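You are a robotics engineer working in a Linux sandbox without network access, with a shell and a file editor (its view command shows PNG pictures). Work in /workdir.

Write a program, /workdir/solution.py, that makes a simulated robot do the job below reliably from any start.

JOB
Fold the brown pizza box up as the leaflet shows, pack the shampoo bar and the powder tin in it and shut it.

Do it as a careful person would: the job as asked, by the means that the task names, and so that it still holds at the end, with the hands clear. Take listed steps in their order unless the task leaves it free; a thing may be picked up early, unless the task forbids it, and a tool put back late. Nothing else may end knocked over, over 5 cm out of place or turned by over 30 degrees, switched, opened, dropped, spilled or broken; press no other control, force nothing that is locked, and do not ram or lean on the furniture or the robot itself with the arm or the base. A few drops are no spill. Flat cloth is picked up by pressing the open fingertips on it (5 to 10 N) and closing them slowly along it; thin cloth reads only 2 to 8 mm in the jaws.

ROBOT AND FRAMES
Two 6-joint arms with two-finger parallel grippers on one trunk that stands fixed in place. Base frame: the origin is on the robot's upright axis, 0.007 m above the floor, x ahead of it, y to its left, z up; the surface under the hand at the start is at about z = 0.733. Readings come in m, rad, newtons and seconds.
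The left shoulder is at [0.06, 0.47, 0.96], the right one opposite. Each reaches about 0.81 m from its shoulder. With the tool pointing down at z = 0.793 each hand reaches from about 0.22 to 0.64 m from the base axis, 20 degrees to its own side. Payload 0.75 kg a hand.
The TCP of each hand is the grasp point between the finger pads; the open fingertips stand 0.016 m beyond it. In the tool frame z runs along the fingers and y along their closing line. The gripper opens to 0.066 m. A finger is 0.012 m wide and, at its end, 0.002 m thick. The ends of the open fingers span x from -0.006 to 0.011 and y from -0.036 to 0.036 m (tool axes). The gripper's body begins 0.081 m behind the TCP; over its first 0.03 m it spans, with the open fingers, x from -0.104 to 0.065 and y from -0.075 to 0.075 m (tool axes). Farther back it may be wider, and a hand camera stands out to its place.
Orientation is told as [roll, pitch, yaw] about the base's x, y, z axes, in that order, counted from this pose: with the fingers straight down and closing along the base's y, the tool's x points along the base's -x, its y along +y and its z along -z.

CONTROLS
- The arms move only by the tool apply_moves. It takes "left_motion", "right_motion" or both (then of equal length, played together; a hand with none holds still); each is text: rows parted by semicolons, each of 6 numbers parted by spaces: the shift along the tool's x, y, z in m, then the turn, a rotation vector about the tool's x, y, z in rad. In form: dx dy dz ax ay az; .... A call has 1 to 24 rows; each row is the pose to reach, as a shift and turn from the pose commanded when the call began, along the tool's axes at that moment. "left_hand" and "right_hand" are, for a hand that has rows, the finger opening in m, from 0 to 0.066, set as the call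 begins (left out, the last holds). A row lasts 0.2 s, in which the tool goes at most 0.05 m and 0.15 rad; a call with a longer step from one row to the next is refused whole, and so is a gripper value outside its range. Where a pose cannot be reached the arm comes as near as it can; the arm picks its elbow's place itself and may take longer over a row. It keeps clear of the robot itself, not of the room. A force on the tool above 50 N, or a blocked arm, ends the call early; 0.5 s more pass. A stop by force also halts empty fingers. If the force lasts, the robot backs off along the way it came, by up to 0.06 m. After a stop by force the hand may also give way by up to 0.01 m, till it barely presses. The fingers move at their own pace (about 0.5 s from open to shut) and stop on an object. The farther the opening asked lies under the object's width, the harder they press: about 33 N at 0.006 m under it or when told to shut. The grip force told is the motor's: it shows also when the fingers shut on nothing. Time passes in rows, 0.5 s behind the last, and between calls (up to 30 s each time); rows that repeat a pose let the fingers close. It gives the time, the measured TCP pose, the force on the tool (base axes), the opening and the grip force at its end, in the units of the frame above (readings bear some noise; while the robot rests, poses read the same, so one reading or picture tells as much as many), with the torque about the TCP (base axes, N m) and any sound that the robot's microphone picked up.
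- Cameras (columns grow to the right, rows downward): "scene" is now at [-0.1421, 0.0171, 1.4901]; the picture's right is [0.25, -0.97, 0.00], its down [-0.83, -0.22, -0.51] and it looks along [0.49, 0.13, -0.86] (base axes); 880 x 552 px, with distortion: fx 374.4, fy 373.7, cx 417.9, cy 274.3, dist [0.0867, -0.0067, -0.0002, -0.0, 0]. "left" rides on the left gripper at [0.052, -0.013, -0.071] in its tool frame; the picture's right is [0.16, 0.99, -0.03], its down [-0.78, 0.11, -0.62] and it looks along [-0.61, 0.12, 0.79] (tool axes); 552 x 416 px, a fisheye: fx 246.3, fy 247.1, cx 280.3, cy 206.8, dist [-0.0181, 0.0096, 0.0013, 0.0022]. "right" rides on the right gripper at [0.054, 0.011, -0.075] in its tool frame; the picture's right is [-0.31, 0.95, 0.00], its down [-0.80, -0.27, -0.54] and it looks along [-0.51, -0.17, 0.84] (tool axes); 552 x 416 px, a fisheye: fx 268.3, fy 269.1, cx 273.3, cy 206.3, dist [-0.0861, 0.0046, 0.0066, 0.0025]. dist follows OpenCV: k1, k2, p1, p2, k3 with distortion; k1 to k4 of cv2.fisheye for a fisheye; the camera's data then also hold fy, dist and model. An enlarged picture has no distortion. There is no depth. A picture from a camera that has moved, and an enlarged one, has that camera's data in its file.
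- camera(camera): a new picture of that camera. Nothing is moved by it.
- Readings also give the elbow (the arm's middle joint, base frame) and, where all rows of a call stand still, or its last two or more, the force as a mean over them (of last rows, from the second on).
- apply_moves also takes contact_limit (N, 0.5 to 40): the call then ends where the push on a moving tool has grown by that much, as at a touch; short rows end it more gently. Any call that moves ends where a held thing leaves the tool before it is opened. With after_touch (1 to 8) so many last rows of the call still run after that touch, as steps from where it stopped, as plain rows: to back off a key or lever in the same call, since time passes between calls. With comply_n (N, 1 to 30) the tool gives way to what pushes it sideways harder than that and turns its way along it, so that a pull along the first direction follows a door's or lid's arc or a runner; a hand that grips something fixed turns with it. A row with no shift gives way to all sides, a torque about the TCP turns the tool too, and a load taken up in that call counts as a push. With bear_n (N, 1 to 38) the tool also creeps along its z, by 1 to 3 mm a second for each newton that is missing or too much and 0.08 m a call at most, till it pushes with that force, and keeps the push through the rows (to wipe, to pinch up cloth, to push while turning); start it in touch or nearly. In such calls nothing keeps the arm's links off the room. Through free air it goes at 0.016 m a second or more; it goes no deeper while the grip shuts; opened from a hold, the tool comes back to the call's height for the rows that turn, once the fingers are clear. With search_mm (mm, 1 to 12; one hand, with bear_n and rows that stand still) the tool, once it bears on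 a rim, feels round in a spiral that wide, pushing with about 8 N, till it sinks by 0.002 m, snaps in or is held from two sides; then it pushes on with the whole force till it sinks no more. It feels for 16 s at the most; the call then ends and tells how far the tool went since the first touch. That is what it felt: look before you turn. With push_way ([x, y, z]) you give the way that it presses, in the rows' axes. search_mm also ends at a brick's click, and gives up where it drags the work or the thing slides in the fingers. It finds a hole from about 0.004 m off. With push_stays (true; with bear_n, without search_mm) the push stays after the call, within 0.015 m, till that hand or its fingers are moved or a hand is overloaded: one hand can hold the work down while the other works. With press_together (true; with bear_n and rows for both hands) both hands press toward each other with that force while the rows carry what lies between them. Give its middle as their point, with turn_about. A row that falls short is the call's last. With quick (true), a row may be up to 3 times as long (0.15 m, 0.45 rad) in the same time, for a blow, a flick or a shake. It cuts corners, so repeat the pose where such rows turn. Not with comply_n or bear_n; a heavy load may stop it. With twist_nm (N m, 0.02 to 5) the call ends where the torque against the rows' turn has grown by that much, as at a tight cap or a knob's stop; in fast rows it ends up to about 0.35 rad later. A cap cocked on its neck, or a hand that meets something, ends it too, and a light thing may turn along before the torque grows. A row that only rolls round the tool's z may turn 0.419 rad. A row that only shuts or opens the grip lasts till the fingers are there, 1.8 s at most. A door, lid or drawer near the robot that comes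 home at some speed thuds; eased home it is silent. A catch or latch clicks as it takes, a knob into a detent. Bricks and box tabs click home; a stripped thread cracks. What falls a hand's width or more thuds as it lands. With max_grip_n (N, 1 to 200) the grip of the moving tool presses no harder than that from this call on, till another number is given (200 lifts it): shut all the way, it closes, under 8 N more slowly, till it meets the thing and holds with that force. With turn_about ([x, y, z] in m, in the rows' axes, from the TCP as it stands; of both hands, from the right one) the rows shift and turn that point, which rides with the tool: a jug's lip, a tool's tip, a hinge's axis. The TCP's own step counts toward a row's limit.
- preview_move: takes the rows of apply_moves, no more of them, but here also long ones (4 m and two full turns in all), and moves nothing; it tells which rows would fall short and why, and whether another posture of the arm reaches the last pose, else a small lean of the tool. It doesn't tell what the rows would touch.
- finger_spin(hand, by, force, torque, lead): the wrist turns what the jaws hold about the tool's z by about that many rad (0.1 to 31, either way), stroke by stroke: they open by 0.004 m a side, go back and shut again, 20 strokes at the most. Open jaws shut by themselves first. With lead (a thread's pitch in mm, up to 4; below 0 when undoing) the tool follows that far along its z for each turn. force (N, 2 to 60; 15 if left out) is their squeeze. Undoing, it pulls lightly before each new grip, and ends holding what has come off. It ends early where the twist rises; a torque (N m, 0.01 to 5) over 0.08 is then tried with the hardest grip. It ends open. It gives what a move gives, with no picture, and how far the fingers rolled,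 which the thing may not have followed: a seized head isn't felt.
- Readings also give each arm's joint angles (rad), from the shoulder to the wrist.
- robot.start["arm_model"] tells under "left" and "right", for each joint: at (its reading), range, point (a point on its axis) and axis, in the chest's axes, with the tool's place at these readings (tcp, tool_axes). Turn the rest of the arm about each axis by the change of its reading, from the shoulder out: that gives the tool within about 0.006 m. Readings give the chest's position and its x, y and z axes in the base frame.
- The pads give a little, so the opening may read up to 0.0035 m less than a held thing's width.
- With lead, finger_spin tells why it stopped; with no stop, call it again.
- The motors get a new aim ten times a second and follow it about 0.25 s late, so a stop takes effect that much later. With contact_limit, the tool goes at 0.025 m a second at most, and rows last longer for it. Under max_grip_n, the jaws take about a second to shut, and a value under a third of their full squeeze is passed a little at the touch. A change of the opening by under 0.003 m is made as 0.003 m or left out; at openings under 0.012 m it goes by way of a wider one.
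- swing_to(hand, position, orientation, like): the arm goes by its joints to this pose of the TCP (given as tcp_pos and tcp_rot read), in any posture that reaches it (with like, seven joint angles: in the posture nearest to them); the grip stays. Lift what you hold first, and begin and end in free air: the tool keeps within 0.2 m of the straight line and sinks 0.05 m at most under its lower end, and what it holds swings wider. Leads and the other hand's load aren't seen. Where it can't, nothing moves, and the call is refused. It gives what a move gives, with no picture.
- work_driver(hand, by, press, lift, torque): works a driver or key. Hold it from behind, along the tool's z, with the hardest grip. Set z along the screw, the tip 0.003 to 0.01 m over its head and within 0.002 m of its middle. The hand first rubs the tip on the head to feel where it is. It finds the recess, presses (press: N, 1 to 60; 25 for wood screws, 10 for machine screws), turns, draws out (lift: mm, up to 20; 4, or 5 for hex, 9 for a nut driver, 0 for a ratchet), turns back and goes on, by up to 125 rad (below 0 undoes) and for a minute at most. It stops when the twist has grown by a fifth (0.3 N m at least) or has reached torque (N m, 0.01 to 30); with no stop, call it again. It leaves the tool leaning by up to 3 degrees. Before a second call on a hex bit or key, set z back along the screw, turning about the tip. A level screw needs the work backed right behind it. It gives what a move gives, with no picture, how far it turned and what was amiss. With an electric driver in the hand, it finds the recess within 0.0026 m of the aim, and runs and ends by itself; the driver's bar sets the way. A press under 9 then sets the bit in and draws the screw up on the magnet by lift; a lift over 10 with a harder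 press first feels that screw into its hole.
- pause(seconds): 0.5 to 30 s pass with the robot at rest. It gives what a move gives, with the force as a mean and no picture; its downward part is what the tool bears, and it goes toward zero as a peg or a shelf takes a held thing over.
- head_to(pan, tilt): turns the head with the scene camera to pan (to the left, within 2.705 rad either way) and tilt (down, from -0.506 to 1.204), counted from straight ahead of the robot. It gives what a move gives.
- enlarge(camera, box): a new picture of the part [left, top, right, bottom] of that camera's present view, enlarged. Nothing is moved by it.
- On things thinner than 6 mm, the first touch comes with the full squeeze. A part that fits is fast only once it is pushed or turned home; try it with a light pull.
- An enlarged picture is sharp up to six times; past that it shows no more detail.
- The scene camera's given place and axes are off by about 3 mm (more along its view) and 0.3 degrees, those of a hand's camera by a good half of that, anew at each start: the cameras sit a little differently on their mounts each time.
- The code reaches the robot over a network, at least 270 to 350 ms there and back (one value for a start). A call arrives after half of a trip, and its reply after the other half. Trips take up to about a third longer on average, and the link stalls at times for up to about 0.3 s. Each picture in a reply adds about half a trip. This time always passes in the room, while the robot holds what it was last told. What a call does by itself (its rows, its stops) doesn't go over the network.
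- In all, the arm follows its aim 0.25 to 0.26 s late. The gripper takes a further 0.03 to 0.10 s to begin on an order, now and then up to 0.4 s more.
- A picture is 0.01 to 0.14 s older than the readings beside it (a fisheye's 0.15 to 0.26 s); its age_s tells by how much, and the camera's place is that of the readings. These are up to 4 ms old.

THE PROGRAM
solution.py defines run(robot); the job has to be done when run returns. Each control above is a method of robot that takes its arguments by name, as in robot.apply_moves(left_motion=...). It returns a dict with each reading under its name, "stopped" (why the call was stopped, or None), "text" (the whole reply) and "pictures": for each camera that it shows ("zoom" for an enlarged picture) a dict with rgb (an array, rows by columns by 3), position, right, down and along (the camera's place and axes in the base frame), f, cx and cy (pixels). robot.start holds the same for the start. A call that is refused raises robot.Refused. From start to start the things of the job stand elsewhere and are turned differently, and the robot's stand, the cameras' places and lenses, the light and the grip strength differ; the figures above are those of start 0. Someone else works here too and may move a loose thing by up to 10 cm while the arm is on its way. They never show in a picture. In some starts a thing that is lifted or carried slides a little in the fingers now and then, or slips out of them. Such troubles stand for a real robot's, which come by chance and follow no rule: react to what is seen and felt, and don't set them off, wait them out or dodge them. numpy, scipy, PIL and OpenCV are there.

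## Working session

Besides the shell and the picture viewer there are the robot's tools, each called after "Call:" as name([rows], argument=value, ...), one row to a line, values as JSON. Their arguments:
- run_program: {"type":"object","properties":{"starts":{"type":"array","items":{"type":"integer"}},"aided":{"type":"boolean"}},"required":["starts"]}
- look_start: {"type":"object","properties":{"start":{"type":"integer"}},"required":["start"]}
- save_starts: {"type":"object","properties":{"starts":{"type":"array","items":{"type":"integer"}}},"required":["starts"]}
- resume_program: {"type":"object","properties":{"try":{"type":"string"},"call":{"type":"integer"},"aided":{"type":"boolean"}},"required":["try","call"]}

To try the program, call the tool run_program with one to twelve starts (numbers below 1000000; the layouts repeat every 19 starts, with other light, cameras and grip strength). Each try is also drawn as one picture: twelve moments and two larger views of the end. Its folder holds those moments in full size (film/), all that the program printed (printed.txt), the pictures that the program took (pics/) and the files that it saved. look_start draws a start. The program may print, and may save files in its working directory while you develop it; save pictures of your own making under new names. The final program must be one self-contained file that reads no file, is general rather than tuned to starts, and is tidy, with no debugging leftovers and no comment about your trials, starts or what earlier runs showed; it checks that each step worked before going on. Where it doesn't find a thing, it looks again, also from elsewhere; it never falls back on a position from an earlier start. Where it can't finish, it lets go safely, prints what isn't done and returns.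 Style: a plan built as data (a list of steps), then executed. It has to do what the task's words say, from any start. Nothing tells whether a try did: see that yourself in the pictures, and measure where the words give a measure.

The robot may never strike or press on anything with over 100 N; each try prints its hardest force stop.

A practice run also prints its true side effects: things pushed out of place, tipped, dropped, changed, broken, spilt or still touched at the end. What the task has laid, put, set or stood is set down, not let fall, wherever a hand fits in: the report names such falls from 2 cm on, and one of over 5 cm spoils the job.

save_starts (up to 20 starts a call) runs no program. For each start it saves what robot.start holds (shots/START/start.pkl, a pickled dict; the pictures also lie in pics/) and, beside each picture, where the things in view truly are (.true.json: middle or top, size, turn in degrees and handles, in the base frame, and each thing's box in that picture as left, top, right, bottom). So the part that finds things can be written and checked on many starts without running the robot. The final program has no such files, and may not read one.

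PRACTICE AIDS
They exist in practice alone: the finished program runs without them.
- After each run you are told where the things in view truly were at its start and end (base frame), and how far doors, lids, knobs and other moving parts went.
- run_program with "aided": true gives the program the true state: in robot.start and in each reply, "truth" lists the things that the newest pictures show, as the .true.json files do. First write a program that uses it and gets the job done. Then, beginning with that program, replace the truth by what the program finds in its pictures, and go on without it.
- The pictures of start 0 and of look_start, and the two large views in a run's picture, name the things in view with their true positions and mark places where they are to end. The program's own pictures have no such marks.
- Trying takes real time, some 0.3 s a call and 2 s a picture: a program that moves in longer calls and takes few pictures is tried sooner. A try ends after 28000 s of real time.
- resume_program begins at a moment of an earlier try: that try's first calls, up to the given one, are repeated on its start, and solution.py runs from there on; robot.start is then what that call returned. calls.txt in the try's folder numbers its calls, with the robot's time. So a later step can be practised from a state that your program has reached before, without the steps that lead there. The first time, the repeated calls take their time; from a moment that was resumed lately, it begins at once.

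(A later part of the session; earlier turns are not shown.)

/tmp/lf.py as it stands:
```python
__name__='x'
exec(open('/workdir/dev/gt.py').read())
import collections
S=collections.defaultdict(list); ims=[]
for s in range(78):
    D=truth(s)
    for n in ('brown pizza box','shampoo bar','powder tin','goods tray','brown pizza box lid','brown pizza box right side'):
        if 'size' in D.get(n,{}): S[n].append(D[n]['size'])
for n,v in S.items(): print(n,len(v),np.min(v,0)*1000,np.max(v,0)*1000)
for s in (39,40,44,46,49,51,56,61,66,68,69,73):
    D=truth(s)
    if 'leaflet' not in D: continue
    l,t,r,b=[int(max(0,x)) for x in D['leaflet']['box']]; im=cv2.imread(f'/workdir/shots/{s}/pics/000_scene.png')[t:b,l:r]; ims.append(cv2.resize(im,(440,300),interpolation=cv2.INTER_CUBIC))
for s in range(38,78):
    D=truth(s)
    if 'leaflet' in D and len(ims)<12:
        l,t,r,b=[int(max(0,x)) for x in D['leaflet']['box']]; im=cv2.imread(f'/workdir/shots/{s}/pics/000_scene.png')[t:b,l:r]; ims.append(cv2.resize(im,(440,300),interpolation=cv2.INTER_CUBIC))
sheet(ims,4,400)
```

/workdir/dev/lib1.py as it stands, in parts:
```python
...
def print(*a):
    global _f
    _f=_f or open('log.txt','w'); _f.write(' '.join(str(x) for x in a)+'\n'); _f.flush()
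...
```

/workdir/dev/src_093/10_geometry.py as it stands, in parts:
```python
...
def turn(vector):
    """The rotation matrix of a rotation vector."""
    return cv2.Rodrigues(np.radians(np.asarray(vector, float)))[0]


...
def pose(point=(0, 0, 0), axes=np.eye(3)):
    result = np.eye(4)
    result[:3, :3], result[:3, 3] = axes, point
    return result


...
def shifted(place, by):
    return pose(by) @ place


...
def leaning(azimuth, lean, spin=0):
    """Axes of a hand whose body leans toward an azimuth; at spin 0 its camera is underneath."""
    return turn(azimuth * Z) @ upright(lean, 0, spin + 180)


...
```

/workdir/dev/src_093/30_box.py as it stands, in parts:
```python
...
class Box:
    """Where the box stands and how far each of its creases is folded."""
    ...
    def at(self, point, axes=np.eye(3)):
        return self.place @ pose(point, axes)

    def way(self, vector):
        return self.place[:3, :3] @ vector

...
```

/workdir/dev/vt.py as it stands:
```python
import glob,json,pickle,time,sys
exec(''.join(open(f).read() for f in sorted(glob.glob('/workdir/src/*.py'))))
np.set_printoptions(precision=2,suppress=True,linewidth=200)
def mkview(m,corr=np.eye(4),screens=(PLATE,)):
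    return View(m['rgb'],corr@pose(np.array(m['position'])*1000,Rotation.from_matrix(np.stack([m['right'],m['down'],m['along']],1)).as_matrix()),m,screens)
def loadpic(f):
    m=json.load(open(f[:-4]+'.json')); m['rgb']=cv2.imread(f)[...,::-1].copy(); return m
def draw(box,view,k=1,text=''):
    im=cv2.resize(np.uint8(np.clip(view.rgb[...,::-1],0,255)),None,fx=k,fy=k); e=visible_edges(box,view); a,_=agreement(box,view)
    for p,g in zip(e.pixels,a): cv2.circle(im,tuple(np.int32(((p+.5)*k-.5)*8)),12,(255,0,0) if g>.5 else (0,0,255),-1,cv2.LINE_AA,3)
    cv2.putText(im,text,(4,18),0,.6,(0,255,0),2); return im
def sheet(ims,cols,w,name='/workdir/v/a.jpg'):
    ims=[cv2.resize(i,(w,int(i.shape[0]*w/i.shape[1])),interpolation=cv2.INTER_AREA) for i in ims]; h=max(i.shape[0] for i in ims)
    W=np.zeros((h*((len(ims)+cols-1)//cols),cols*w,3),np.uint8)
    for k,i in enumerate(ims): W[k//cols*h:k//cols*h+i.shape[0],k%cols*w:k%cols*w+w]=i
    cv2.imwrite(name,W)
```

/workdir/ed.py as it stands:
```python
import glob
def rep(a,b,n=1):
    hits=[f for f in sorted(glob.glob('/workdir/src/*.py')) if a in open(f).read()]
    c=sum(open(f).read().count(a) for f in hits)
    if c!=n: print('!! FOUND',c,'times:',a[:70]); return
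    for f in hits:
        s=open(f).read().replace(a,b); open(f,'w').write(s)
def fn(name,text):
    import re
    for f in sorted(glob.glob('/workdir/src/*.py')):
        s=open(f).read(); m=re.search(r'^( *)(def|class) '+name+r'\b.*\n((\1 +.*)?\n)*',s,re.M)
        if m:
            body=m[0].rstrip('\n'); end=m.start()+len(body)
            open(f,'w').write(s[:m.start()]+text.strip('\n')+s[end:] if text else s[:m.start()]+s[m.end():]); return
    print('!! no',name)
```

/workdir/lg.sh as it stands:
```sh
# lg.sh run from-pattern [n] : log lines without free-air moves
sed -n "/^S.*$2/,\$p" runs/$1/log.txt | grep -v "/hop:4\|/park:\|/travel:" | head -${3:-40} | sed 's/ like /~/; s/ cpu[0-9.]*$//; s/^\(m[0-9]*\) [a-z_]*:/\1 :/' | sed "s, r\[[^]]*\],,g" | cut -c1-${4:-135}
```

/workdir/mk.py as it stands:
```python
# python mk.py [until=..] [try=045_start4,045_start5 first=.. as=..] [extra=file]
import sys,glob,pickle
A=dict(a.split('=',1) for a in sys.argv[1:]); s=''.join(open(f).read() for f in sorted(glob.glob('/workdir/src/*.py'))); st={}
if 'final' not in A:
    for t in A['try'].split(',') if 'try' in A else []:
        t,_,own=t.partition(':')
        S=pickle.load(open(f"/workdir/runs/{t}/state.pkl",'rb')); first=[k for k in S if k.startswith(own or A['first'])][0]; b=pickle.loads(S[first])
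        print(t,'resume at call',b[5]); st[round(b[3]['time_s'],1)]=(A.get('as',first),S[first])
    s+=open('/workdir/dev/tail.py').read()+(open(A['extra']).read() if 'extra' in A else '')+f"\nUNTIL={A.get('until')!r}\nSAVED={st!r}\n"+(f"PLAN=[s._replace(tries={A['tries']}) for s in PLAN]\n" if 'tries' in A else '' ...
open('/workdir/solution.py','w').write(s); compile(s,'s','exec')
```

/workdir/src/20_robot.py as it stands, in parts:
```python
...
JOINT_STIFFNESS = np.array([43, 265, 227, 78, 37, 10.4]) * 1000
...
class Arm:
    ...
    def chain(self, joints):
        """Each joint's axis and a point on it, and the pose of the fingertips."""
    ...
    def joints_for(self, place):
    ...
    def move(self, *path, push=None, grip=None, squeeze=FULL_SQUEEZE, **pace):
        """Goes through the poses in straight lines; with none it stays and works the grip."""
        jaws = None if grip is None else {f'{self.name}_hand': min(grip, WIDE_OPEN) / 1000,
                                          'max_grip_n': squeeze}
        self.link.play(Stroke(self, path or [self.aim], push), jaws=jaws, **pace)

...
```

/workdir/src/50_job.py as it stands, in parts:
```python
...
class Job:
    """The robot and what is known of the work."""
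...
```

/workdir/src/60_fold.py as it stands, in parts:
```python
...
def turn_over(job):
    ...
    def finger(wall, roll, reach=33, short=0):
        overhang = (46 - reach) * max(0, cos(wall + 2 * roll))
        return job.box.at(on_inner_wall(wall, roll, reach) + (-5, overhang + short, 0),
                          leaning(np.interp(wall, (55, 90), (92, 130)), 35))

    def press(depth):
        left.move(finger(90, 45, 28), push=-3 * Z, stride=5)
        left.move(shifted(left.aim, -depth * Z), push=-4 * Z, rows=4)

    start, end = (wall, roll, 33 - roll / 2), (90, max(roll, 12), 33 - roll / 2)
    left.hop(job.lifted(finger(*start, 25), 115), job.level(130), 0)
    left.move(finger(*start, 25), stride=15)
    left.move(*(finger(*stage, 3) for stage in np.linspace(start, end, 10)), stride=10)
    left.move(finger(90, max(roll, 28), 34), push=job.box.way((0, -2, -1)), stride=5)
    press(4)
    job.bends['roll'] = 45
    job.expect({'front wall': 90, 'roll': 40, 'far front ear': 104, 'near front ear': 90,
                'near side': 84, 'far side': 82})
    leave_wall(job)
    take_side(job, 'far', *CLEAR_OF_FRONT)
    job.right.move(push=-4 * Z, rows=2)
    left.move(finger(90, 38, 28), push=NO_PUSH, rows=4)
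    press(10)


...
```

```bash
cd /workdir && f(){ sed 's/ like /~/; s/ cpu[0-9.]*$//' | sed "s, r\[[^]]*\],,g" | cut -c1-${1:-165}; }; grep -m1 -B4 -A8 "X chaos" runs/095_start126/log.txt | f; echo; sed -n "/^S.*raise the front/,\$p" runs/095_start115/log.txt | grep -v "hop:4\|settle\|unwind" | f | head -120
```

```text
m272 crease_side:6/bend_over:20 r [-67.7 0.8 13.9] e[-3.2 0 -1.3] w43.7 F[-15 -11 27] ns=102
m273 crease_side:6/bend_over:20 r [-63.5 1.1 18.4] e[-3.3 0.3 -1.1] w42.9 F[-17 -13 25] ns=110
m274 crease_side:6/bend_over:20 r [-59.8 1.9 17.4] e[-2.8 1.1 -1 ] w37.6 F[-17 -11 18] ns=119
m275 crease_side:6/bend_over:20 r [-56.9 3 14.3] e[-2.5 2.2 -1.2] w30.0 F[-17 -10 20] ns=129 nbe=0 box[395 -198 737 -177]
X chaos
m276 let_go:22/ease_off:2 r [-52.5 5.3 17.9] e[4.4 2.3 -12.7] w32.3 F[4 5 -6] ns=126 box[401 -196 742 -177]
m277 let_go:22/release:1 r [-53.9 6.9 27 ] e[3 3.9 -3.6] w64.6 F[2 3 4] ns=72 box[410 -194 737 -177]
m278 let_go:22/draw_back:1 r [-12.6 2.1 78.3] e[7.4 -1.4 -11.1] w66.1 F[-10 -6 1] box[452 -197 795 -178]
m279 let_go:22/rise:1 r [-18.7 -2.1 187.2] e[1.3 -5.5 -12.8] w66.1 F[0 0 -4] box[445 -202 910 -178]
m280 let_go:22/unwind:8 r [-116.8 -296 274.3] e[-4.6 -1.6 -12.6] w66.1 F[8 -2 7] bw=-9 lid=-7 box[290 -554 1050 85]
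m281 let_go:22/settle:4 r [-119.3 -297.8 269.1] e[-7.1 -3.4 -17.9] w66.1 F[-4 -2 -2] box[288 -557 1044 88]
m282 let_go:22/settle:4 l [-63.9 703.7 285.7] e[-1 -0.6 -1.2] w66.1 F[-4 1 -3]
m292 let_go:22/settle:4 r [-110.9 -293.8 285.7] e[1.3 0.6 -1.2] w66.1 F[-6 -1 -4] bw=-12 nwi=-2 box[297 -552 1062 92]

S366 t689 raise the front wall | [ 347. -291.  747.] 173.0 top=0 fs=79 ns=78 ffe=79 nfe=79 fbe=80 nbe=81
L367 pic77 err[ 0.6  3.  -0.2] ~0.91
m368 raise_front:15/unpin:2 l [34.7 163.6 5.2] e[4.3 0.5 2.2] w55.9 F[-3 5 -1] fw=0 box[350 -293 747 172]
m369 raise_front:15/unpin:3 l [33.9 165.3 76.8] e[3.4 2.2 -3.2] w55.9 F[1 -2 -4]
m370 raise_front:16/take_side:3 r [-85.7 -13 87.7] e[2.8 -0 19.7] w50.2 F[5 2 -2]
m371 raise_front:16/take_side:3 r [-87.3 -14.2 68.1] e[1.2 -1.2 0.1] w50.2 F[0 1 3]
m372 raise_front:16/take_side:3 r [-88.3 -14.7 67.1] e[0.2 -1.7 -0.9] w50.2 F[-3 -3 2]
L373 pic78 err[0.6 2.4 0.4] ~0.91
m374 raise_front:16/take_side:3 r [-85.7 -13.3 15.6] e[2.8 -0.3 2.6] w50.2 F[2 1 3]
m375 raise_front:16/take_side:3 r [-80.7 -11.3 15.3] e[0.8 1.7 2.3] w1.9 F[-5 -1 10] ns=90
m377 raise_front:17/hop:5 l [-45.7 188 50.3] e[2.7 0.5 -1 ] w34.0 F[-5 8 3]
L378 pic79 err[ 1.1  3.  -0.4] ~0.85
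m379 raise_front:20 r [-78.9 -12.1 30.5] e[4 2.3 3.5] w1.9 F[-1 0 -4] ns=85 box[354 -292 757 173]
m380 raise_front:21 l [-49.5 181 20.4] e[-1.1 1.5 1.1] w34.0 F[-4 7 3]
m381 raise_front:22 l [-48 176.9 13.5] e[0.4 1.4 0.6] w34.0 F[-4 8 3]
m382 raise_front:23 l [-46.8 153.4 12.5] e[1.5 2 -0.4] w34.0 F[-4 10 3]
X chaos
m383 let_go:22/ease_off:2 r [-78.7 -12.8 33.5] e[4.1 1.5 3.5] w1.9 F[-2 0 -4]
m384 let_go:22/release:1 r [-78 -12.3 34.6] e[4.8 2 4.6] w37.8 F[1 1 -2] ns=78 bw=2 box[354 -294 752 172]
m385 let_go:22/draw_back:1 r [-82.2 -31 104 ] e[0.7 2 2.6] w37.8 F[0 1 -5]
m386 let_go:22/rise:1 r [-83.5 -32.7 200.9] e[-0.6 0.4 0.9] w37.8 F[-1 2 -3]
m389 let_go:22/ease_off:2 l [-47.5 152.4 23.1] e[-0.6 -1 -3.1] w34.0 F[4 -9 -6] lid=2 box[354 -295 756 172]
m390 let_go:22/release:1 l [-47.3 153.5 21.9] e[-0.5 0.1 -4.3] w65.9 F[4 -6 -5] lid=0 box[354 -291 748 172]
m391 let_go:22/draw_back:1 l [-50.4 182.5 88.7] e[0.9 -4 0.2] w65.9 F[4 -8 -5]
m392 let_go:22/rise:1 l [-54 186.2 197.9] e[-2.7 -0.3 -2.1] w65.9 F[0 0 -5]
L395 pic80 err[0.7 2.5 0.3] fw 1/1~0.93
L396 pic81 err[0.6 2.5 0.3] ~0.93
m397 raise_front:16/take_side:3 r [-84.3 -14.6 70.7] e[4.2 -1.6 2.7] w49.7 F[1 0 3]
m398 raise_front:16/take_side:3 r [-86.3 -15.1 69.2] e[2.2 -2.1 1.2] w49.7 F[-4 -2 1]
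L399 pic82 err[0.7 2.5 0.4] ~0.92
m400 raise_front:16/take_side:3 r [-87.2 -14.6 13.8] e[1.3 -1.6 0.8] w49.7 F[0 -1 2]
m401 raise_front:16/take_side:3 r [-79.9 -13.3 13.8] e[1.6 -0.3 0.8] w1.9 F[-5 -2 0] ns=90 box[356 -290 748 172]
m403 raise_front:17/hop:5 l [-48.9 193.1 44.5] e[-0.6 5.6 -6.9] w34.0 F[-5 8 2]
L404 pic83 err[ 1.6  2.1 -0.7] ~0.84
m405 raise_front:20 r [-80.2 -13.8 30 ] e[4 0.2 3 ] w1.9 F[-2 0 -5] ns=84 box[358 -290 758 173]
m406 raise_front:21 l [-46.3 181 18.3] e[2 1.5 -1 ] w34.0 F[-4 6 4]
m407 raise_front:22 l [-46.7 177 11.4] e[1.6 1.5 -1.5] w34.0 F[-5 8 4]
m408 raise_front:23 l [-45.9 153 11.1] e[2.5 1.6 -1.8] w34.0 F[-4 9 2]
m409 raise_front:24 l [-46.7 149.1 32.5] e[1.6 4.2 -10.7] w34.0 F[0 1 -5] r [-81.8 -15.5 13.8] e[2.4 -1.5 0.8] w1.9 F[1 1 3] ns=89 fw=12 roll=6 top=6 box[356 -291 74
m410 raise_front:26 l [-42.3 120.6 69.1] e[6 6.3 -6.2] w34.3 F[-6 15 1] nfe=85 fw=37 roll=8 top=9 box[356 -296 747 172]
m411 raise_front:28 l [-33.4 141.6 89.9] e[6.6 5.2 -2.6] w34.0 F[-6 12 2] r [-77.1 65.4 12.2] e[3.5 -3.7 -0.8] w1.9 F[-2 -6 8] fs=76 ffe=88 nfe=89 fw=85 roll=6 top=7
m412 raise_front:33 l [-44.1 126 129.4] e[3.5 3.4 -2 ] w34.0 F[6 -9 -3] ffe=79 nfe=86 fw=40 roll=1 top=1
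m413 raise_front:34/leave_wall:1 r [-82.3 -13.8 13.4] e[2 0.2 0.4] w44.3 F[1 -1 -4] ns=78 nfe=79
m414 raise_front:34/leave_wall:2 r [-85.6 -14.3 82.2] e[-1.4 -0.3 2.2] w44.3 F[0 -1 -5]
L415 pic84 err[ 1.6  2.8 -0.5] fw 39/40~0.92
S415 t786 roll and lock the front wall | [ 371. -216.  747.] 169.0 top=1 fs=76 ns=78 ffe=79 nfe=79 fbe=80 nbe=80 fw=40 roll=1
m416 roll_front:3/take_side:3 r [-87.7 -14.1 68.3] e[0.8 -1.1 0.3] w50.5 F[2 1 3]
m417 roll_front:3/take_side:3 r [-88.5 -15.4 67.3] e[-0 -2.4 -0.7] w50.5 F[-3 -4 0]
L418 pic85 err[ 1.5  2.8 -0.5] ~0.92
m419 roll_front:3/take_side:3 r [-86.5 -11.6 14.4] e[2 1.4 1.4] w50.5 F[2 0 2]
m420 roll_front:3/take_side:3 r [-81 -11 14.4] e[0.5 2 1.4] w1.9 F[-5 -3 3] ns=90 nfe=86
m421 roll_front:3/bring_to_goal:1 r [-81.5 -9.3 14.3] e[0.4 2.3 1.3] w1.9 F[-4 -4 4] box[371 -214 747 169]
m422 roll_front:4 r [-80.3 -10.2 14.2] e[1.2 2.8 1.2] w1.9 F[0 -1 8]
L423 pic86 err[ 1.4  2.5 -0.4] fw 37/39~0.93
m424 roll_front:7/turn_over:17 l [-53.2 183.8 113.4] e[1.8 2.2 -1.6] w0.0 F[0 0 2]
m425 roll_front:7/turn_over:17 l [-56.2 182.8 112.5] e[-1.2 1.2 -2.5] w0.0 F[-6 8 1]
m426 roll_front:7/turn_over:18 l [-51.9 180.6 55.7] e[3.1 -1 1.8] w0.0 F[1 -1 3]
m427 roll_front:7/turn_over:19 l [-49.2 69.9 85.7] e[5.8 3.4 -0.3] w0.0 F[-4 13 2] ffe=91 nfe=90 fw=90 roll=6 top=7
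m428 roll_front:7/turn_over:20 l [-48.2 49 75.4] e[6.8 2.9 -0.4] w0.0 F[-2 16 3] ffe=96 roll=22 top=31
m429 roll_front:7/turn_over:21 l [-48.3 41.8 63.6] e[6.7 -2 7.8] w0.0 F[-3 6 6] fs=80 ffe=102 roll=35 top=57
m430 roll_front:7/turn_over:21 l [-48.3 42.7 57 ] e[6.7 -1.1 5.1] w0.0 F[0 -2 7] fs=84 fw=85 roll=43 top=73
m431 roll_front:7/turn_over:25 r [-82.6 -11 14.4] e[-0.1 2.3 1.4] w44.3 F[0 0 -4] ns=86
m432 roll_front:7/turn_over:25 r [-83.5 -9.2 82 ] e[-1 4.1 2 ] w44.3 F[0 -1 -4]
X chaos
m433 let_go:22/ease_off:2 r [-79.7 -6.9 92.7] e[3.7 2.3 7.7] w44.3 F[0 -1 -4]
m434 let_go:22/release:1 r [-79.6 -6.3 94.3] e[3.9 2.9 9.3] w65.9 F[1 0 -3]
m435 let_go:22/draw_back:1 r [-81 -28.2 162.7] e[2.2 0.2 6.5] w65.9 F[-1 0 -4] roll=45 top=78
m436 let_go:22/rise:1 r [-81.5 -29.6 207.1] e[1.6 -1.2 7.1] w65.9 F[-1 0 -4]
m439 let_go:22/ease_off:2 l [-48.3 42.7 59.5] e[6.7 -1.1 4.7] w0.0 F[0 -3 -1] fs=84 ffe=95 roll=41 top=76 box[372 -217 747 169]
m440 let_go:22/release:1 l [-48.3 42.7 59.5] e[6.7 -1.1 4.7] w0.0 F[0 0 -2]
m441 let_go:22/draw_back:1 l [-72.4 64 119.3] e[1 -1.8 -1.4] w0.0 F[5 -12 -2] fs=79 ns=78 ffe=79 nfe=79 fw=50 roll=24 top=47 box[361 -256 747 173]
m442 let_go:22/rise:1 l [-73.5 64.4 194 ] e[-0.1 -1.4 -6 ] w0.0 F[0 0 -3]
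L447 pic89 err[ 0.9  2.5 -0.7] fw 51/50 roll 27/24~0.85
m448 roll_front:3/take_side:3 r [-86.9 -16.3 69.1] e[1.6 -3.3 1.1] w50.0 F[1 0 3]
m449 roll_front:3/take_side:3 r [-85.8 -18.4 68.3] e[2.7 -5.4 0.3] w50.0 F[-4 -3 1]
L450 pic90 err[ 1.1  2.5 -0.6] ~0.84
m451 roll_front:3/take_side:3 r [-87.1 -13.4 13.9] e[1.4 -0.4 0.9] w50.0 F[-1 -1 3]
m452 roll_front:3/take_side:3 r [-81.7 -12 13.9] e[-0.2 1 0.9] w1.9 F[-5 -2 2] ns=90 nfe=87
m453 roll_front:3/bring_to_goal:1 r [-76.3 35.1 13.7] e[1.3 -0.2 0.7] w1.9 F[-4 -4 4] box[372 -214 747 169]
m454 roll_front:4 r [-80.4 -12 13.8] e[1.1 1 0.8] w1.9 F[1 -1 6]
L455 pic91 err[ 1.7  2.8 -0.1] fw 49/48~0.89
m456 roll_front:7/turn_over:17 l [-59.2 137.1 105.3] e[-4.2 5.5 -9.7] w0.0 F[-2 3 2]
m457 roll_front:7/turn_over:17 l [-56.2 137.2 106.4] e[-1.2 5.6 -8.6] w0.0 F[-6 10 1]
m458 roll_front:7/turn_over:18 l [-52.6 129.5 65.3] e[2.4 -2.1 2.3] w0.0 F[1 -1 2]
m459 roll_front:7/turn_over:19 l [-51.5 62.2 67.5] e[3.5 0.7 0 ] w0.0 F[-3 13 2] fs=76 ffe=88 nfe=89 fw=80 roll=29 top=55
m460 roll_front:7/turn_over:20 l [-56.4 42.4 75.6] e[-1.4 -3.7 -0.2] w0.0 F[-3 15 2] ffe=97 fw=86
m461 roll_front:7/turn_over:21 l [-56.3 39.8 58.2] e[-1.3 -4 2.4] w0.0 F[-4 10 5] fs=84 ffe=100 fw=79 roll=45 top=82
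m462 roll_front:7/turn_over:21 l [-56.1 41.7 50.4] e[-1.1 -2 -1.4] w0.0 F[0 0 6] fs=90 ffe=95 fw=76 roll=52 top=95
m463 roll_front:7/turn_over:25 r [-82.3 -13.1 14.6] e[0.3 1.1 1.6] w43.7 F[0 -1 -4]
m464 roll_front:7/turn_over:25 r [-84.5 -13.3 81.3] e[-2 0.9 1.3] w43.7 F[-1 -2 -5]
m465 roll_front:7/turn_over:26 r [82.6 -16.8 63.1] e[-5.9 -3.8 -4.9] w49.7 F[-6 -2 1]
m466 roll_front:7/turn_over:26 r [86 -11.9 65.5] e[-2.5 1.1 -2.5] w49.7 F[-6 -2 1] box[373 -212 747 169]
L467 pic92 err[ 0.9  2.1 -0.4] ~0.86
m468 roll_front:7/turn_over:26 r [89.4 -12.3 15.8] e[0.9 0.7 2.8] w49.7 F[1 1 2]
m469 roll_front:7/turn_over:26 r [85.3 -12.8 14.7] e[3.8 0.2 1.7] w1.9 F[8 2 -5] ffe=90 box[377 -212 748 168]
m470 roll_front:7/turn_over:27 r [84 -14.1 14 ] e[2.5 -1.1 1 ] w1.9 F[2 0 4]
m471 roll_front:7/turn_over:28 l [-53 44.6 62.2] e[2 -1 -0.9] w0.0 F[3 -13 -1] ns=85 roll=44 top=82 box[375 -213 747 168]
m472 roll_front:7/turn_over:29 l [-53.1 43.5 55.6] e[1.9 -0.3 -0.2] w0.0 F[-4 9 5] ns=88 roll=49 top=90
m473 roll_front:7/turn_over:29 l [-53.7 42.1 49.8] e[1.3 -1.6 4 ] w0.0 F[0 -1 8] ns=90 roll=53 top=95
m474 roll_front:10/leave_wall:1 r [82.9 -11.8 15.3] e[1.4 1.2 2.3] w44.6 F[0 0 -3]
m475 roll_front:10/leave_wall:2 r [81.5 -11 81.4] e[0 2 1.4] w44.6 F[-1 -1 -4]
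m477 lock_front:13/hop:5 r [44.7 11.5 80.2] e[-0.3 1.5 0.2] w54.5 F[-8 -4 0] top=95
L478 pic93 err[ 1.2  2.8 -0.3] ~0.97
m479 lock_front:15 r [45.5 70.7 79.1] e[0.5 -0.3 -0.9] w54.5 F[-9 -8 2] top=94
m480 lock_front:16 r [47.7 71.8 44.6] e[2.7 0.8 2.6] w54.5 F[1 1 4] top=93
m481 lock_front:17 r [47.4 68.8 42.5] e[2.4 6.8 9.5] w33.5 F[9 9 4] fw=79 roll=61 top=72 box[372 -213 747 167]
m482 lock_front:18 r [47.6 68.7 41.1] e[2.6 5.7 15.1] w32.7 F[4 5 7] fw=82 roll=64 top=64
m483 lock_front:19 l [-48.1 58.2 69.4] e[3.9 0.2 -2.6] w0.0 F[5 -12 -3] top=68
m484 lock_front:20 l [-50.9 56.4 49.8] e[1.1 -1.6 2.8] w0.0 F[1 -2 3] top=69
m485 lock_front:22 l [-57.8 66.7 27.4] e[-5.8 8.7 -19.6] w0.0 F[1 -1 14] fw=86 top=80 box[357 -189 747 150]
m486 lock_front:23 r [48.1 68.4 32.8] e[3.1 2.4 21.8] w27.3 F[-5 -4 0] fw=88 roll=75 top=87 box[355 -188 747 150] STOP stopped in row 4 (right hand): the held thing 
m487 lock_front:23/renew_push:4 l [-57.1 68.8 26.5] e[-5.1 10.8 -20.5] w0.0 F[5 -10 12] top=88
m488 lock_front:23 r [48.8 73.7 32.9] e[3.8 7.7 21.9] w26.7 F[-3 -3 3] top=86 box[356 -186 747 151] STOP stopped in row 1 (right hand): the held thing left the tool;
m489 lock_front:23/renew_push:4 l [-56.7 69.8 26.1] e[-4.7 11.8 -20.9] w0.0 F[3 -6 12] top=86
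m490 lock_front:24 r [48.8 77.1 31.6] e[3.8 8.1 20.6] w21.3 F[-9 -6 22] roll=81 top=90
m491 lock_front:25 l [-56.1 70.8 25.9] e[-4.1 12.8 -21.1] w0.0 F[1 -1 -2] top=90
m492 let_go:22/ease_off:2 r [49.1 77.9 31.4] e[4.1 8.9 15.6] w21.3 F[4 4 6] box[358 -184 747 152]
m493 let_go:22/release:1 r [46.5 81.1 33 ] e[1.5 12.1 17.1] w57.0 F[3 5 5] roll=74 top=83 box[356 -187 747 148]
m494 let_go:22/draw_back:1 r [59 61.9 88.3] e[1.9 -2 -0.9] w57.2 F[-1 0 -3] fs=88 ns=88 fw=86 roll=64 top=76 box[359 -181 747 149]
m495 let_go:22/rise:1 r [58.5 62.4 197.7] e[1.4 -1.5 -2.3] w57.2 F[0 -1 -4]
```

```bash
cd /workdir && python dev/lf.py 094 095; f(){ sed 's/ like /~/; s/ cpu[0-9.]*$//' | sed "s, r\[[^]]*\],,g" | cut -c1-${1:-150}; }; for s in 112 120 122 125; do echo $s; sed -n "/^S.*roll and lock/,/^S.*raise the back/p" runs/095_start$s/log.txt | grep -B1 -A100 "X chaos" | grep "chaos\|:1[89] l\|:2[0189] l\|catch\|box\[" | grep -v lock_front | f; done
```

```text
094_start105 fw82 t92 r54 ez1 | R y67 z37 fw87 t89 i37 sl33 | L y57 z47 | y64 z34 sl43 yaw-8  click@26/11
094_start109 fw85 t94 r52 ez-0 | R y69 z32 fw90 t98 i32 sl40 | L y57 z47 | y59 z44 sl40 yaw0  click@30/14
094_start110 fw80 t94 r52 ez2 | R y72 z39 fw84 t79 i49 sl32 | L y59 z46 | y61 z42 sl43 yaw-2  click@29/12
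094_start112 fw88 t95 r52 ez23 
094_start113 fw84 t94 r53 ez2 | R y69 z40 fw85 t86 i38 sl29 | L y59 z45 | y60 z42 sl43 yaw0  click@30/19
094_start114 fw84 t94 r53 ez-2 | R y64 z32 fw90 t98 i30 sl38 | L y58 z45 | y66 z32 sl42 yaw-12  click@29/12
094_start115 fw78 t95 r52 ez3 | R y65 z35 fw86 t84 i46 sl36 | L y61 z48 | y70 z30 sl40 yaw-15  click@29/12
094_start116 fw81 t92 r53 ez1 | R y65 z32 fw88 t94 i40 sl42 | L y57 z48 | y62 z38 sl42 yaw-4  click@29/13
094_start117 fw87 t98 r54 ez1 | R y72 z40 fw87 t98 i30 sl35 | L y56 z46 | y60 z39 sl41 yaw0  click@29/17
094_start118 fw85 t94 r54 ez-1 | R y69 z34 fw89 t96 i32 sl37 | L y56 z47 | y59 z41 sl41 yaw0  click@30/18
095_start112 fw78 t94 r53 ez1 | R y66 z35 fw86 t84 i46 sl36 | L y58 z47 | y62 z41 sl44 yaw-4  click@30/13
095_start115 fw76 t93 r53 ez3 | R y69 z41 fw82 t64 i64 sl30 | L y56 z50 | y67 z27 sl34 yaw-17 
095_start119 fw83 t94 r53 ez0 | R y68 z32 fw90 t98 i32 sl40 | L y57 z46 | y60 z43 sl40 yaw-1  click@30/14
095_start120 fw74 t92 r53 ez3 | R y67 z30 fw88 t90 i46 sl44 | L y60 z43 | y61 z42 sl44 yaw0  click@29/12
095_start121 fw83 t94 r53 ez-0 | R y69 z32 fw90 t98 i30 sl38 | L y59 z47 | y60 z45 sl44 yaw0  click@29/13
095_start122 fw79 t93 r53 ez2 | R y67 z35 fw87 t87 i41 sl35 | L y57 z46 | y59 z42 sl43 yaw-1  click@30/13
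095_start123 fw82 t93 r53 ez-0 | R y68 z32 fw89 t97 i31 sl37 | L y59 z44 | y61 z43 sl43 yaw0  click@29/12
095_start124 fw80 t94 r52 ez2 | R y67 z35 fw88 t94 i34 sl36 | L y58 z48 | y64 z38 sl42 yaw-5  click@29/13
095_start125 fw74 t90 r54 ez1 | R y71 z40 fw81 t60 i68 sl29 | L y59 z45 | y61 z43 sl35 yaw-1  click@29/12
095_start126  
112
m449 roll_front:7/turn_over:21 l [-52.1 40.6 61.7] e[2.9 -3.2 5.9] w0.0 F[-2 5 8] fs=81 ffe=106 nfe=90 roll=37 top=61
X chaos
m450 let_go:22/ease_off:2 r [-84.2 -16.7 14.8] e[-0.1 -2 -1.2] w1.8 F[1 0 -10] box[382 -186 738 -177]
m458 let_go:22/draw_back:1 l [-69.8 67.3 115.2] e[1 4.4 -15.1] w0.0 F[4 -11 -2] fs=78 ns=75 ffe=80 nfe=79 fw=52 roll=20 top=38 box[385 -239 737 -172]
m471 roll_front:3/take_side:3 r [-79.5 -13.5 13.4] e[2 -0.5 0.4] w1.8 F[-5 -2 3] ns=90 nfe=87 box[389 -239 737 -172]
m472 roll_front:3/bring_to_goal:1 r [-78 45.5 13.7] e[1.6 -1.6 0.7] w1.8 F[-3 -3 5] box[384 -186 737 -177]
m479 roll_front:7/turn_over:18 l [-54.1 142.4 82.7] e[0.9 -1 2.4] w0.0 F[1 -1 3]
m480 roll_front:7/turn_over:19 l [-52.2 66.9 86 ] e[2.8 0.4 -0.1] w0.0 F[-3 10 1] fs=76 ffe=85 nfe=89 fw=76 roll=23 top=44
m481 roll_front:7/turn_over:20 l [-52.4 43.4 77.2] e[2.6 -2.7 1.5] w0.0 F[-3 12 3] ffe=99 fw=89 roll=26 top=49
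m482 roll_front:7/turn_over:21 l [-52.5 40.3 61.1] e[2.5 -3.5 5.3] w0.0 F[-2 4 6] fs=82 ffe=103 fw=82 roll=43 top=75
m483 roll_front:7/turn_over:21 l [-52.6 42 52.4] e[2.4 -1.8 0.6] w0.0 F[0 -2 4] fs=89 ffe=99 fw=78 roll=51 top=91
m490 roll_front:7/turn_over:26 r [84.3 -10.8 13.9] e[2.8 2.2 0.9] w1.8 F[8 3 -4] ffe=89 box[389 -185 737 -178]
m492 roll_front:7/turn_over:28 l [-48.6 45.2 62.2] e[6.4 -0.4 -0.9] w0.0 F[5 -11 -2] ns=85 roll=44 top=82
m493 roll_front:7/turn_over:29 l [-48.8 44.5 56.3] e[6.2 0.7 0.5] w0.0 F[-3 9 6] ns=88 roll=48 top=88
m494 roll_front:7/turn_over:29 l [-48.9 43.7 50.1] e[6.1 -0.1 4.3] w0.0 F[-1 3 9] ns=90 roll=53 top=94
120
X chaos
m460 let_go:22/draw_back:1 l [-73.4 64.3 122.1] e[-0.2 -1.1 1.4] w0.0 F[3 -10 -2] fs=82 ns=77 ffe=80 nfe=80 fw=49 roll=26 top=51 box[379 -216 741 -173
m471 roll_front:3/take_side:3 r [-78.3 -12.3 14.5] e[3.2 0.7 1.5] w1.8 F[-3 -2 2] ns=89 nfe=86 box[383 -216 741 -173]
m472 roll_front:3/bring_to_goal:1 r [-81.3 23.5 14.1] e[3.4 -0.1 1.1] w1.8 F[-4 -3 3] box[377 -186 741 -177]
m477 roll_front:7/turn_over:18 l [-54.5 128.8 66.1] e[0.5 -0.8 2.2] w0.0 F[0 -1 2]
m478 roll_front:7/turn_over:19 l [-51.6 64.4 65.4] e[3.4 2.8 -2.1] w0.0 F[-2 10 3] fs=79 ffe=86 nfe=89 fw=76 roll=31 top=60
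m479 roll_front:7/turn_over:20 l [-54.5 44.4 73.3] e[0.5 -1.7 -2.4] w0.0 F[-4 12 2] ffe=92 fw=83
m480 roll_front:7/turn_over:21 l [-54.4 42.9 55.5] e[0.6 -0.9 -0.3] w0.0 F[-3 8 5] fs=86 fw=74 roll=48 top=88
m481 roll_front:7/turn_over:21 l [-54.5 42.8 50.6] e[0.5 -1 -1.2] w0.0 F[-2 2 7] fs=89 roll=52 top=94
m485 roll_front:7/turn_over:26 r [90.2 -11.6 70.1] e[1.7 1.4 2.1] w50.4 F[-7 -2 1] box[377 -184 741 -177]
m488 roll_front:7/turn_over:26 r [83.8 -13.1 11.8] e[2.3 -0.1 -1.2] w1.8 F[10 3 -5] ffe=90 box[380 -183 741 -177]
m490 roll_front:7/turn_over:28 l [-52.4 46.5 59 ] e[2.6 0.9 -4.1] w0.0 F[1 -8 -2] ns=85 roll=46 top=85
m491 roll_front:7/turn_over:29 l [-52 44.5 54.5] e[3 0.7 -1.3] w0.0 F[-4 9 5] ns=87 roll=49 top=90
m492 roll_front:7/turn_over:29 l [-52.2 43.2 47.6] e[2.8 -0.6 1.8] w0.0 F[0 -3 9] fs=91 ns=90 nfe=91 roll=53 top=94
122
m385 roll_front:7/turn_over:21 l [-51.8 41.9 60.6] e[3.2 -1.9 4.8] w0.0 F[-2 7 7] fs=82 ffe=105 nfe=90 roll=38 top=63
X chaos
m386 let_go:22/ease_off:2 r [-82.9 -11.7 14.1] e[-0.4 -0.2 -1.9] w2.0 F[1 1 -9] box[387 -167 743 -177]
m394 let_go:22/draw_back:1 l [-70.2 66.3 116.3] e[0.3 2.3 -13.1] w0.0 F[3 -10 -2] fs=79 ns=76 ffe=81 nfe=79 fw=51 roll=21 top=40 box[389 -204 743 -172
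m410 roll_front:3/bring_to_goal:1 r [-78.2 28.9 13.1] e[0.4 -0.2 0.1] w2.0 F[-4 -4 1] box[388 -169 743 -176]
m417 roll_front:7/turn_over:18 l [-53.4 142.2 81.7] e[1.6 -1.4 1.5] w0.0 F[2 0 2]
m418 roll_front:7/turn_over:19 l [-52.9 66.8 84.9] e[2.1 0.3 -1.1] w0.0 F[-4 10 1] fs=77 ffe=85 nfe=89 fw=75 roll=24 top=46
m419 roll_front:7/turn_over:20 l [-53 43.8 76.3] e[2 -2.2 0.6] w0.0 F[-4 11 2] ffe=97 fw=88 roll=28 top=52
m420 roll_front:7/turn_over:21 l [-52.9 40.7 59 ] e[2.1 -3.1 3.2] w0.0 F[-4 8 6] fs=84 ffe=100 fw=81 roll=45 top=79
m421 roll_front:7/turn_over:21 l [-52.8 40.7 52.4] e[2.2 -3.1 0.5] w0.0 F[0 -2 6] fs=89 roll=50 top=90
m428 roll_front:7/turn_over:26 r [84.2 -12.4 13.6] e[2.7 0.6 0.6] w2.0 F[9 3 -4] ffe=89 roll=52 top=94 box[390 -167 743 -177]
m430 roll_front:7/turn_over:28 l [-51 44.8 62.2] e[4 -0.8 -0.9] w0.0 F[5 -11 -2] fs=90 ns=86 roll=44 top=81
m431 roll_front:7/turn_over:29 l [-51 44.1 55.6] e[4 0.4 -0.2] w0.0 F[-4 9 5] ns=88 fw=77 roll=49 top=89
m432 roll_front:7/turn_over:29 l [-51.2 42.1 48.9] e[3.8 -1.6 3.1] w0.0 F[0 -2 8] ns=90 roll=53 top=92
125
X chaos
m436 let_go:22/release:1 l [-50.7 44 54.6] e[5.3 -0.5 -0.2] w0.0 F[-1 0 -1] box[373 -195 750 -178]
m437 let_go:22/draw_back:1 l [-72.1 65.4 117.1] e[2.5 -0.9 -3.7] w0.0 F[4 -10 -2] fs=80 ns=76 ffe=79 nfe=79 fw=50 roll=28 top=55 box[370 -210 750 -175
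m447 roll_front:3/bring_to_goal:1 r [-77 9.5 14.4] e[2.5 0.3 1.4] w1.8 F[-4 -4 4] fw=49 box[374 -192 750 -178]
m452 roll_front:7/turn_over:18 l [-58.3 128.5 64.2] e[-3.3 0.2 -0.2] w0.0 F[1 -2 3]
m453 roll_front:7/turn_over:19 l [-53.2 64.4 65 ] e[1.8 2.9 -2.5] w0.0 F[-4 10 2] fs=77 ffe=88 nfe=89 fw=78 roll=32 top=62
m454 roll_front:7/turn_over:20 l [-56.7 45.6 72.9] e[-1.7 -0.5 -2.9] w0.0 F[-3 11 2] ffe=95 fw=83
m455 roll_front:7/turn_over:21 l [-56.5 44 54.4] e[-1.5 0.2 -1.4] w0.0 F[-3 6 5] fs=87 ffe=97 fw=76 roll=49 top=91
m456 roll_front:7/turn_over:21 l [-56.4 43.5 50.2] e[-1.4 -0.3 -1.6] w0.0 F[-1 -2 7] fs=90 roll=52 top=93
m463 roll_front:7/turn_over:26 r [83 -12.8 14.1] e[1.5 0.2 1.1] w1.8 F[10 3 -6] box[378 -192 751 -179]
m465 roll_front:7/turn_over:28 l [-54.8 46.9 59.3] e[0.2 1.3 -3.7] w0.0 F[2 -12 -2] ns=86 ffe=89 fw=74 roll=46 top=86
m466 roll_front:7/turn_over:29 l [-54.2 46.5 54.1] e[0.8 2.7 -1.7] w0.0 F[-4 9 6] ns=88 roll=50 top=92
m467 roll_front:7/turn_over:29 l [-54.1 44.8 48.9] e[0.9 1 3.1] w0.0 F[-5 8 14] ns=90 roll=54 top=92
```

```bash
cd /workdir && cat > /tmp/k.py <<'E'
exec(open('/workdir/dev/vt.py').read())
class R: start=pickle.load(open(glob.glob('/workdir/shots/*/start.pkl')[0],'rb'))
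job=Job(R); L=job.left
for az,lean in ((138,40),(138,48),(145,48),(145,52),(130,48)):
    out=[]
    for x,y,h in ((372,-188,3),(355,-160,-10),(395,-225,5),(360,-225,-14),(390,-160,5),(350,-190,-25)):
        b=Box(pose((x,y,740),turn(h*Z))); p=b.at((-52,58,48),leaning(az,lean)); j=L.joints_for(p)
        lines=L.chain(j)[0]; J=np.cross(lines[:,0],p[:3,3]-lines[:,1]); d=J.T@(J@(-18*Z)/JOINT_STIFFNESS)
        out.append(f'{j[3]:.2f},{j[4]:.2f} d{d.round(0)}')
    print(az,lean,' | '.join(out))
E
python /tmp/k.py; f(){ sed 's/ like /~/; s/ cpu[0-9.]*$//' | cut -c1-${1:-170}; }; grep "lock_front:[23]" runs/094_start114/log.txt | f;  grep "lock_front:[23]" runs/094_start118/log.txt | f
```

```text
138 40 -0.71,0.60 d[ -4.  22. -43.] | -0.69,0.31 d[ -4.  24. -40.] | -0.57,0.78 d[ -6.  23. -50.] | -0.36,0.45 d[ -6.  27. -51.] | -0.77,0.55 d[ -5.  21. -40.] | 0.08,0.28 d[-13.  26. -49.]
138 48 -1.10,0.51 d[ -5.  18. -41.] | -1.55,0.24 d[ -9.  15. -37.] | -0.87,0.63 d[ -4.  21. -49.] | -0.83,0.26 d[ -2.  24. -48.] | -1.19,0.49 d[ -6.  16. -39.] | 0.66,0.04 d[-18.  19. -47.]
145 48 -1.05,0.65 d[ -5.  17. -41.] | -1.41,0.36 d[ -8.  15. -37.] | -0.86,0.78 d[ -5.  20. -48.] | -0.95,0.37 d[ -3.  22. -46.] | -1.13,0.62 d[ -6.  16. -39.] | -1.17,0.10 d[ -3.  20. -41.]
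145 52 -1.22,0.64 d[ -6.  15. -41.] | -1.71,0.38 d[-12.  14. -39.] | -1.01,0.75 d[ -5.  18. -48.] | -1.27,0.34 d[ -5.  18. -45.] | -1.30,0.62 d[ -8.  14. -40.] | -2.23,0.13 d[-17.  17. -46.]
130 48 -1.14,0.37 d[ -4.  19. -42.] | -1.86,0.10 d[-12.  15. -39.] | -0.84,0.48 d[ -3.  23. -49.] | -0.35,0.16 d[ -6.  28. -55.] | -1.27,0.35 d[ -6.  17. -39.] | 1.25,0.17 d[-11.  16. -40.]
m409 lock_front:20 l [-52.4 57.9 44.7] e[-0.4 -0.1 -2.3] r[0.4 0 -0.4] w0.0 F[-1 3 2] top=98
m410 lock_front:22 l [-54.9 65.9 31.8] e[-2.9 7.9 -15.2] r[2.2 0.2 0.4] w0.0 F[1 -1 14] roll=66 top=98 box[360 -163 735 169]
m411 lock_front:23 r [50.6 66.6 25.9] e[5.6 0.6 14.9] r[0.3 -0.9 -0.4] w25.5 F[2 2 13] roll=77 top=96 box[358 -163 735 168]
m412 lock_front:24 r [51.2 69.1 25.7] e[6.2 0.1 14.7] r[0.8 -0.7 -0.4] w22.5 F[-10 -10 20] roll=80 top=96
m413 lock_front:25 l [-54.8 67 30.7] e[-2.8 9 -16.3] r[2.3 0.6 0.6] w0.0 F[0 -3 -1] top=96
m414 lock_front:26 r [53.6 77 24.9] e[8.6 4 11.9] r[1.5 -0.8 -1.6] w10.0 F[-7 -7 12] fs=88 roll=90 top=74 box[362 -162 736 170]
m415 lock_front:29 r [53.7 76.9 23.8] e[8.7 3.9 11.8] r[1.1 -1.2 -0.6] w10.5 F[4 4 10] top=80 HEARD click, click
m416 lock_front:30 l [-54.4 67 31.3] e[-2.4 9 -15.7] r[2.7 0.1 0.4] w0.0 F[1 -5 20] top=81
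m417 lock_front:33/leave_wall:1 r [50 75.2 20 ] e[5 2.2 8 ] r[0.6 -0.5 0 ] w43.7 F[-3 -2 1] top=82 box[359 -161 735 168]
m418 lock_front:33/leave_wall:2 r [46.3 70 76.9] e[1.3 -3 -3.1] r[-0 0.1 -0.4] w43.5 F[1 1 -4] top=82
m419 lock_front:34 l [-54 68.7 30.8] e[-2 10.7 -16.2] r[2.9 0.2 0.8] w0.0 F[0 -2 25] top=82
m420 lock_front:35/unpin:2 l [-55 57.7 43.9] e[-3 -0.3 -3.1] r[0.1 -0.3 -0.7] w0.0 F[2 -4 -3] top=82
m421 lock_front:35/unpin:3 l [-54.3 57.5 72.8] e[-2.3 -0.5 -7.2] r[0.5 -0.2 -0.5] w0.0 F[0 2 -5] top=82
m422 lock_front:36/clear_view:4 l [-54.3 58.2 224 ] e[-2.3 0.2 -6 ] r[0.1 -0.3 -0.5] w0.0 F[-1 0 -4] top=82
m423 lock_front:36/clear_view:5 l [-84 673.7 284.3] e[-1.3 -0.7 -3.6] r[-1.3 0.1 -0.2] w0.0 F[-4 -1 -3] top=82
m424 lock_front:36/clear_view:4 r [47 70 228.7] e[2 -3 -1.3] r[-0.1 0.1 -0.4] w43.5 F[-13 -10 -4] top=82
m425 lock_front:36/clear_view:5 r [-76 -324.1 289.5] e[-3.2 1.4 1.5] r[0.7 -0.9 -0.5] w43.5 F[5 -1 3] top=82*ns*ffe*nfe*fw*roll
m388 lock_front:20 l [-52.2 55.9 46.7] e[-0.2 -2.1 -0.3] r[0.2 0.3 0.2] w0.0 F[1 -1 3] top=97
m389 lock_front:22 l [-52.7 58.8 41.4] e[-0.7 0.8 -5.6] r[0.8 0.2 0.3] w0.0 F[3 -7 15] roll=66 top=98
m390 lock_front:23 r [49.3 72.6 19.2] e[4.3 6.6 8.2] r[0.7 -0.7 0.3] w26.2 F[5 5 4] roll=78 top=97
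m391 lock_front:24 r [49.1 73.5 19.1] e[4.1 4.5 8.1] r[0.4 -0.1 0.2] w22.7 F[-8 -9 11] roll=80 top=96
m392 lock_front:25 l [-52.8 59.4 41.4] e[-0.8 1.4 -5.6] r[1 0.1 0.3] w0.0 F[1 -1 3] top=96
m393 lock_front:26 r [49.2 74.7 20 ] e[4.2 1.7 7 ] r[-0 0.3 -0.2] w17.8 F[-11 -12 10] roll=81 top=88
m394 lock_front:22 l [-53.1 60.3 41.9] e[-1.1 2.3 -5.1] r[1.8 -0.1 0.5] w0.0 F[0 2 22] top=88
m395 lock_front:23 r [43.4 73.8 9 ] e[-1.6 7.8 -2 ] r[-0.1 0.1 0.5] w27.6 F[6 8 -3] top=89 box[376 -168 748 -178]
m396 lock_front:24 r [43.1 73.9 9.3] e[-1.9 4.9 -1.7] r[-0.3 0.3 0.5] w24.5 F[-8 -6 5] top=88 box[376 -167 746 -178]
m397 lock_front:25 l [-53.3 60 42.1] e[-1.3 2 -4.9] r[1.8 0.1 0.5] w0.0 F[2 -7 11] top=83
m398 lock_front:26 r [43.3 78.4 10.7] e[-1.7 5.4 -2.3] r[0.1 0.6 0.4] w8.0 F[-11 -8 0] roll=90 top=70 box[375 -168 749 -179]
m399 lock_front:29 r [43.5 78.5 10.3] e[-1.5 5.5 -1.7] r[0 0.4 0.3] w8.8 F[5 6 6] top=74
m400 lock_front:30 l [-53.1 60.2 41.3] e[-1.1 2.2 -5.7] r[1.9 -0.3 0.3] w0.0 F[2 -8 28] top=81 HEARD click, click
m401 lock_front:33/leave_wall:1 r [47.9 77.3 14.4] e[2.9 4.3 2.4] r[0.2 0.1 0 ] w43.7 F[-3 -2 -2] top=90 box[374 -168 752 -179]
m402 lock_front:33/leave_wall:2 r [48.2 73.7 77.4] e[3.2 0.7 -2.6] r[-0.3 0.2 -0.1] w43.7 F[1 1 -3] top=92
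m403 lock_front:34 l [-53.1 63.6 39.6] e[-1.1 5.6 -7.4] r[2.5 0 0.9] w0.0 F[2 -6 19] top=95
m404 lock_front:35/unpin:2 l [-54.7 55.4 43.9] e[-2.7 -2.6 -3.1] r[0.4 0.4 0 ] w0.0 F[1 1 -3] top=95 box[374 -166 746 -179]
m405 lock_front:35/unpin:3 l [-56 54.8 76.5] e[-4 -3.2 -3.5] r[0.3 0.5 -0.5] w0.0 F[0 1 -5] top=95
m406 lock_front:36/clear_view:4 l [-55.5 53.9 225.4] e[-3.5 -4.1 -4.6] r[0.1 0.3 -0.4] w0.0 F[0 0 -4] top=95
m407 lock_front:36/clear_view:5 l [-59.9 672.6 270.6] e[-2.1 -4.4 -6.5] r[-1.4 0.3 -0.2] w0.0 F[-4 -1 -4] top=95
m408 lock_front:36/clear_view:4 r [50.2 74.4 228.4] e[5.2 1.4 -1.6] r[0.2 0.2 -0.1] w43.7 F[-10 -8 -3] top=95
m409 lock_front:36/clear_view:5 r [-79.2 -320.7 276.7] e[3.3 1.9 -0.5] r[0.6 -0.5 0.3] w43.7 F[5 0 2] top=95*ffe*nfe*fw*roll
```

```bash
cd /workdir && cat > dev/e34.py <<'E'
import sys; sys.path.insert(0,'/workdir')
from ed import *
rep('''    def press(depth):
        left.move(finger(90, 45, 28), push=-3 * Z, stride=5)
        left.move(shifted(left.aim, -depth * Z), push=-4 * Z, rows=4)
''','''    def press(inward, down):
        left.move(finger(90, 45, 28), push=-3 * Z, stride=5)
        left.move(shifted(left.aim, job.box.way((0, -inward, -down))), push=-4 * Z, rows=4)
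''')
rep("    press(4)\n","    press(0, 4)\n")
rep("    press(10)\n","    press(6, 10)\n")
E
python dev/e34.py; python mk.py try=094_start115,094_start110,094_start114,095_start124 "first=roll and lock" "until=raise the back"
```

```text
094_start115 resume at call 398
094_start110 resume at call 383
094_start114 resume at call 372
095_start124 resume at call 437
```

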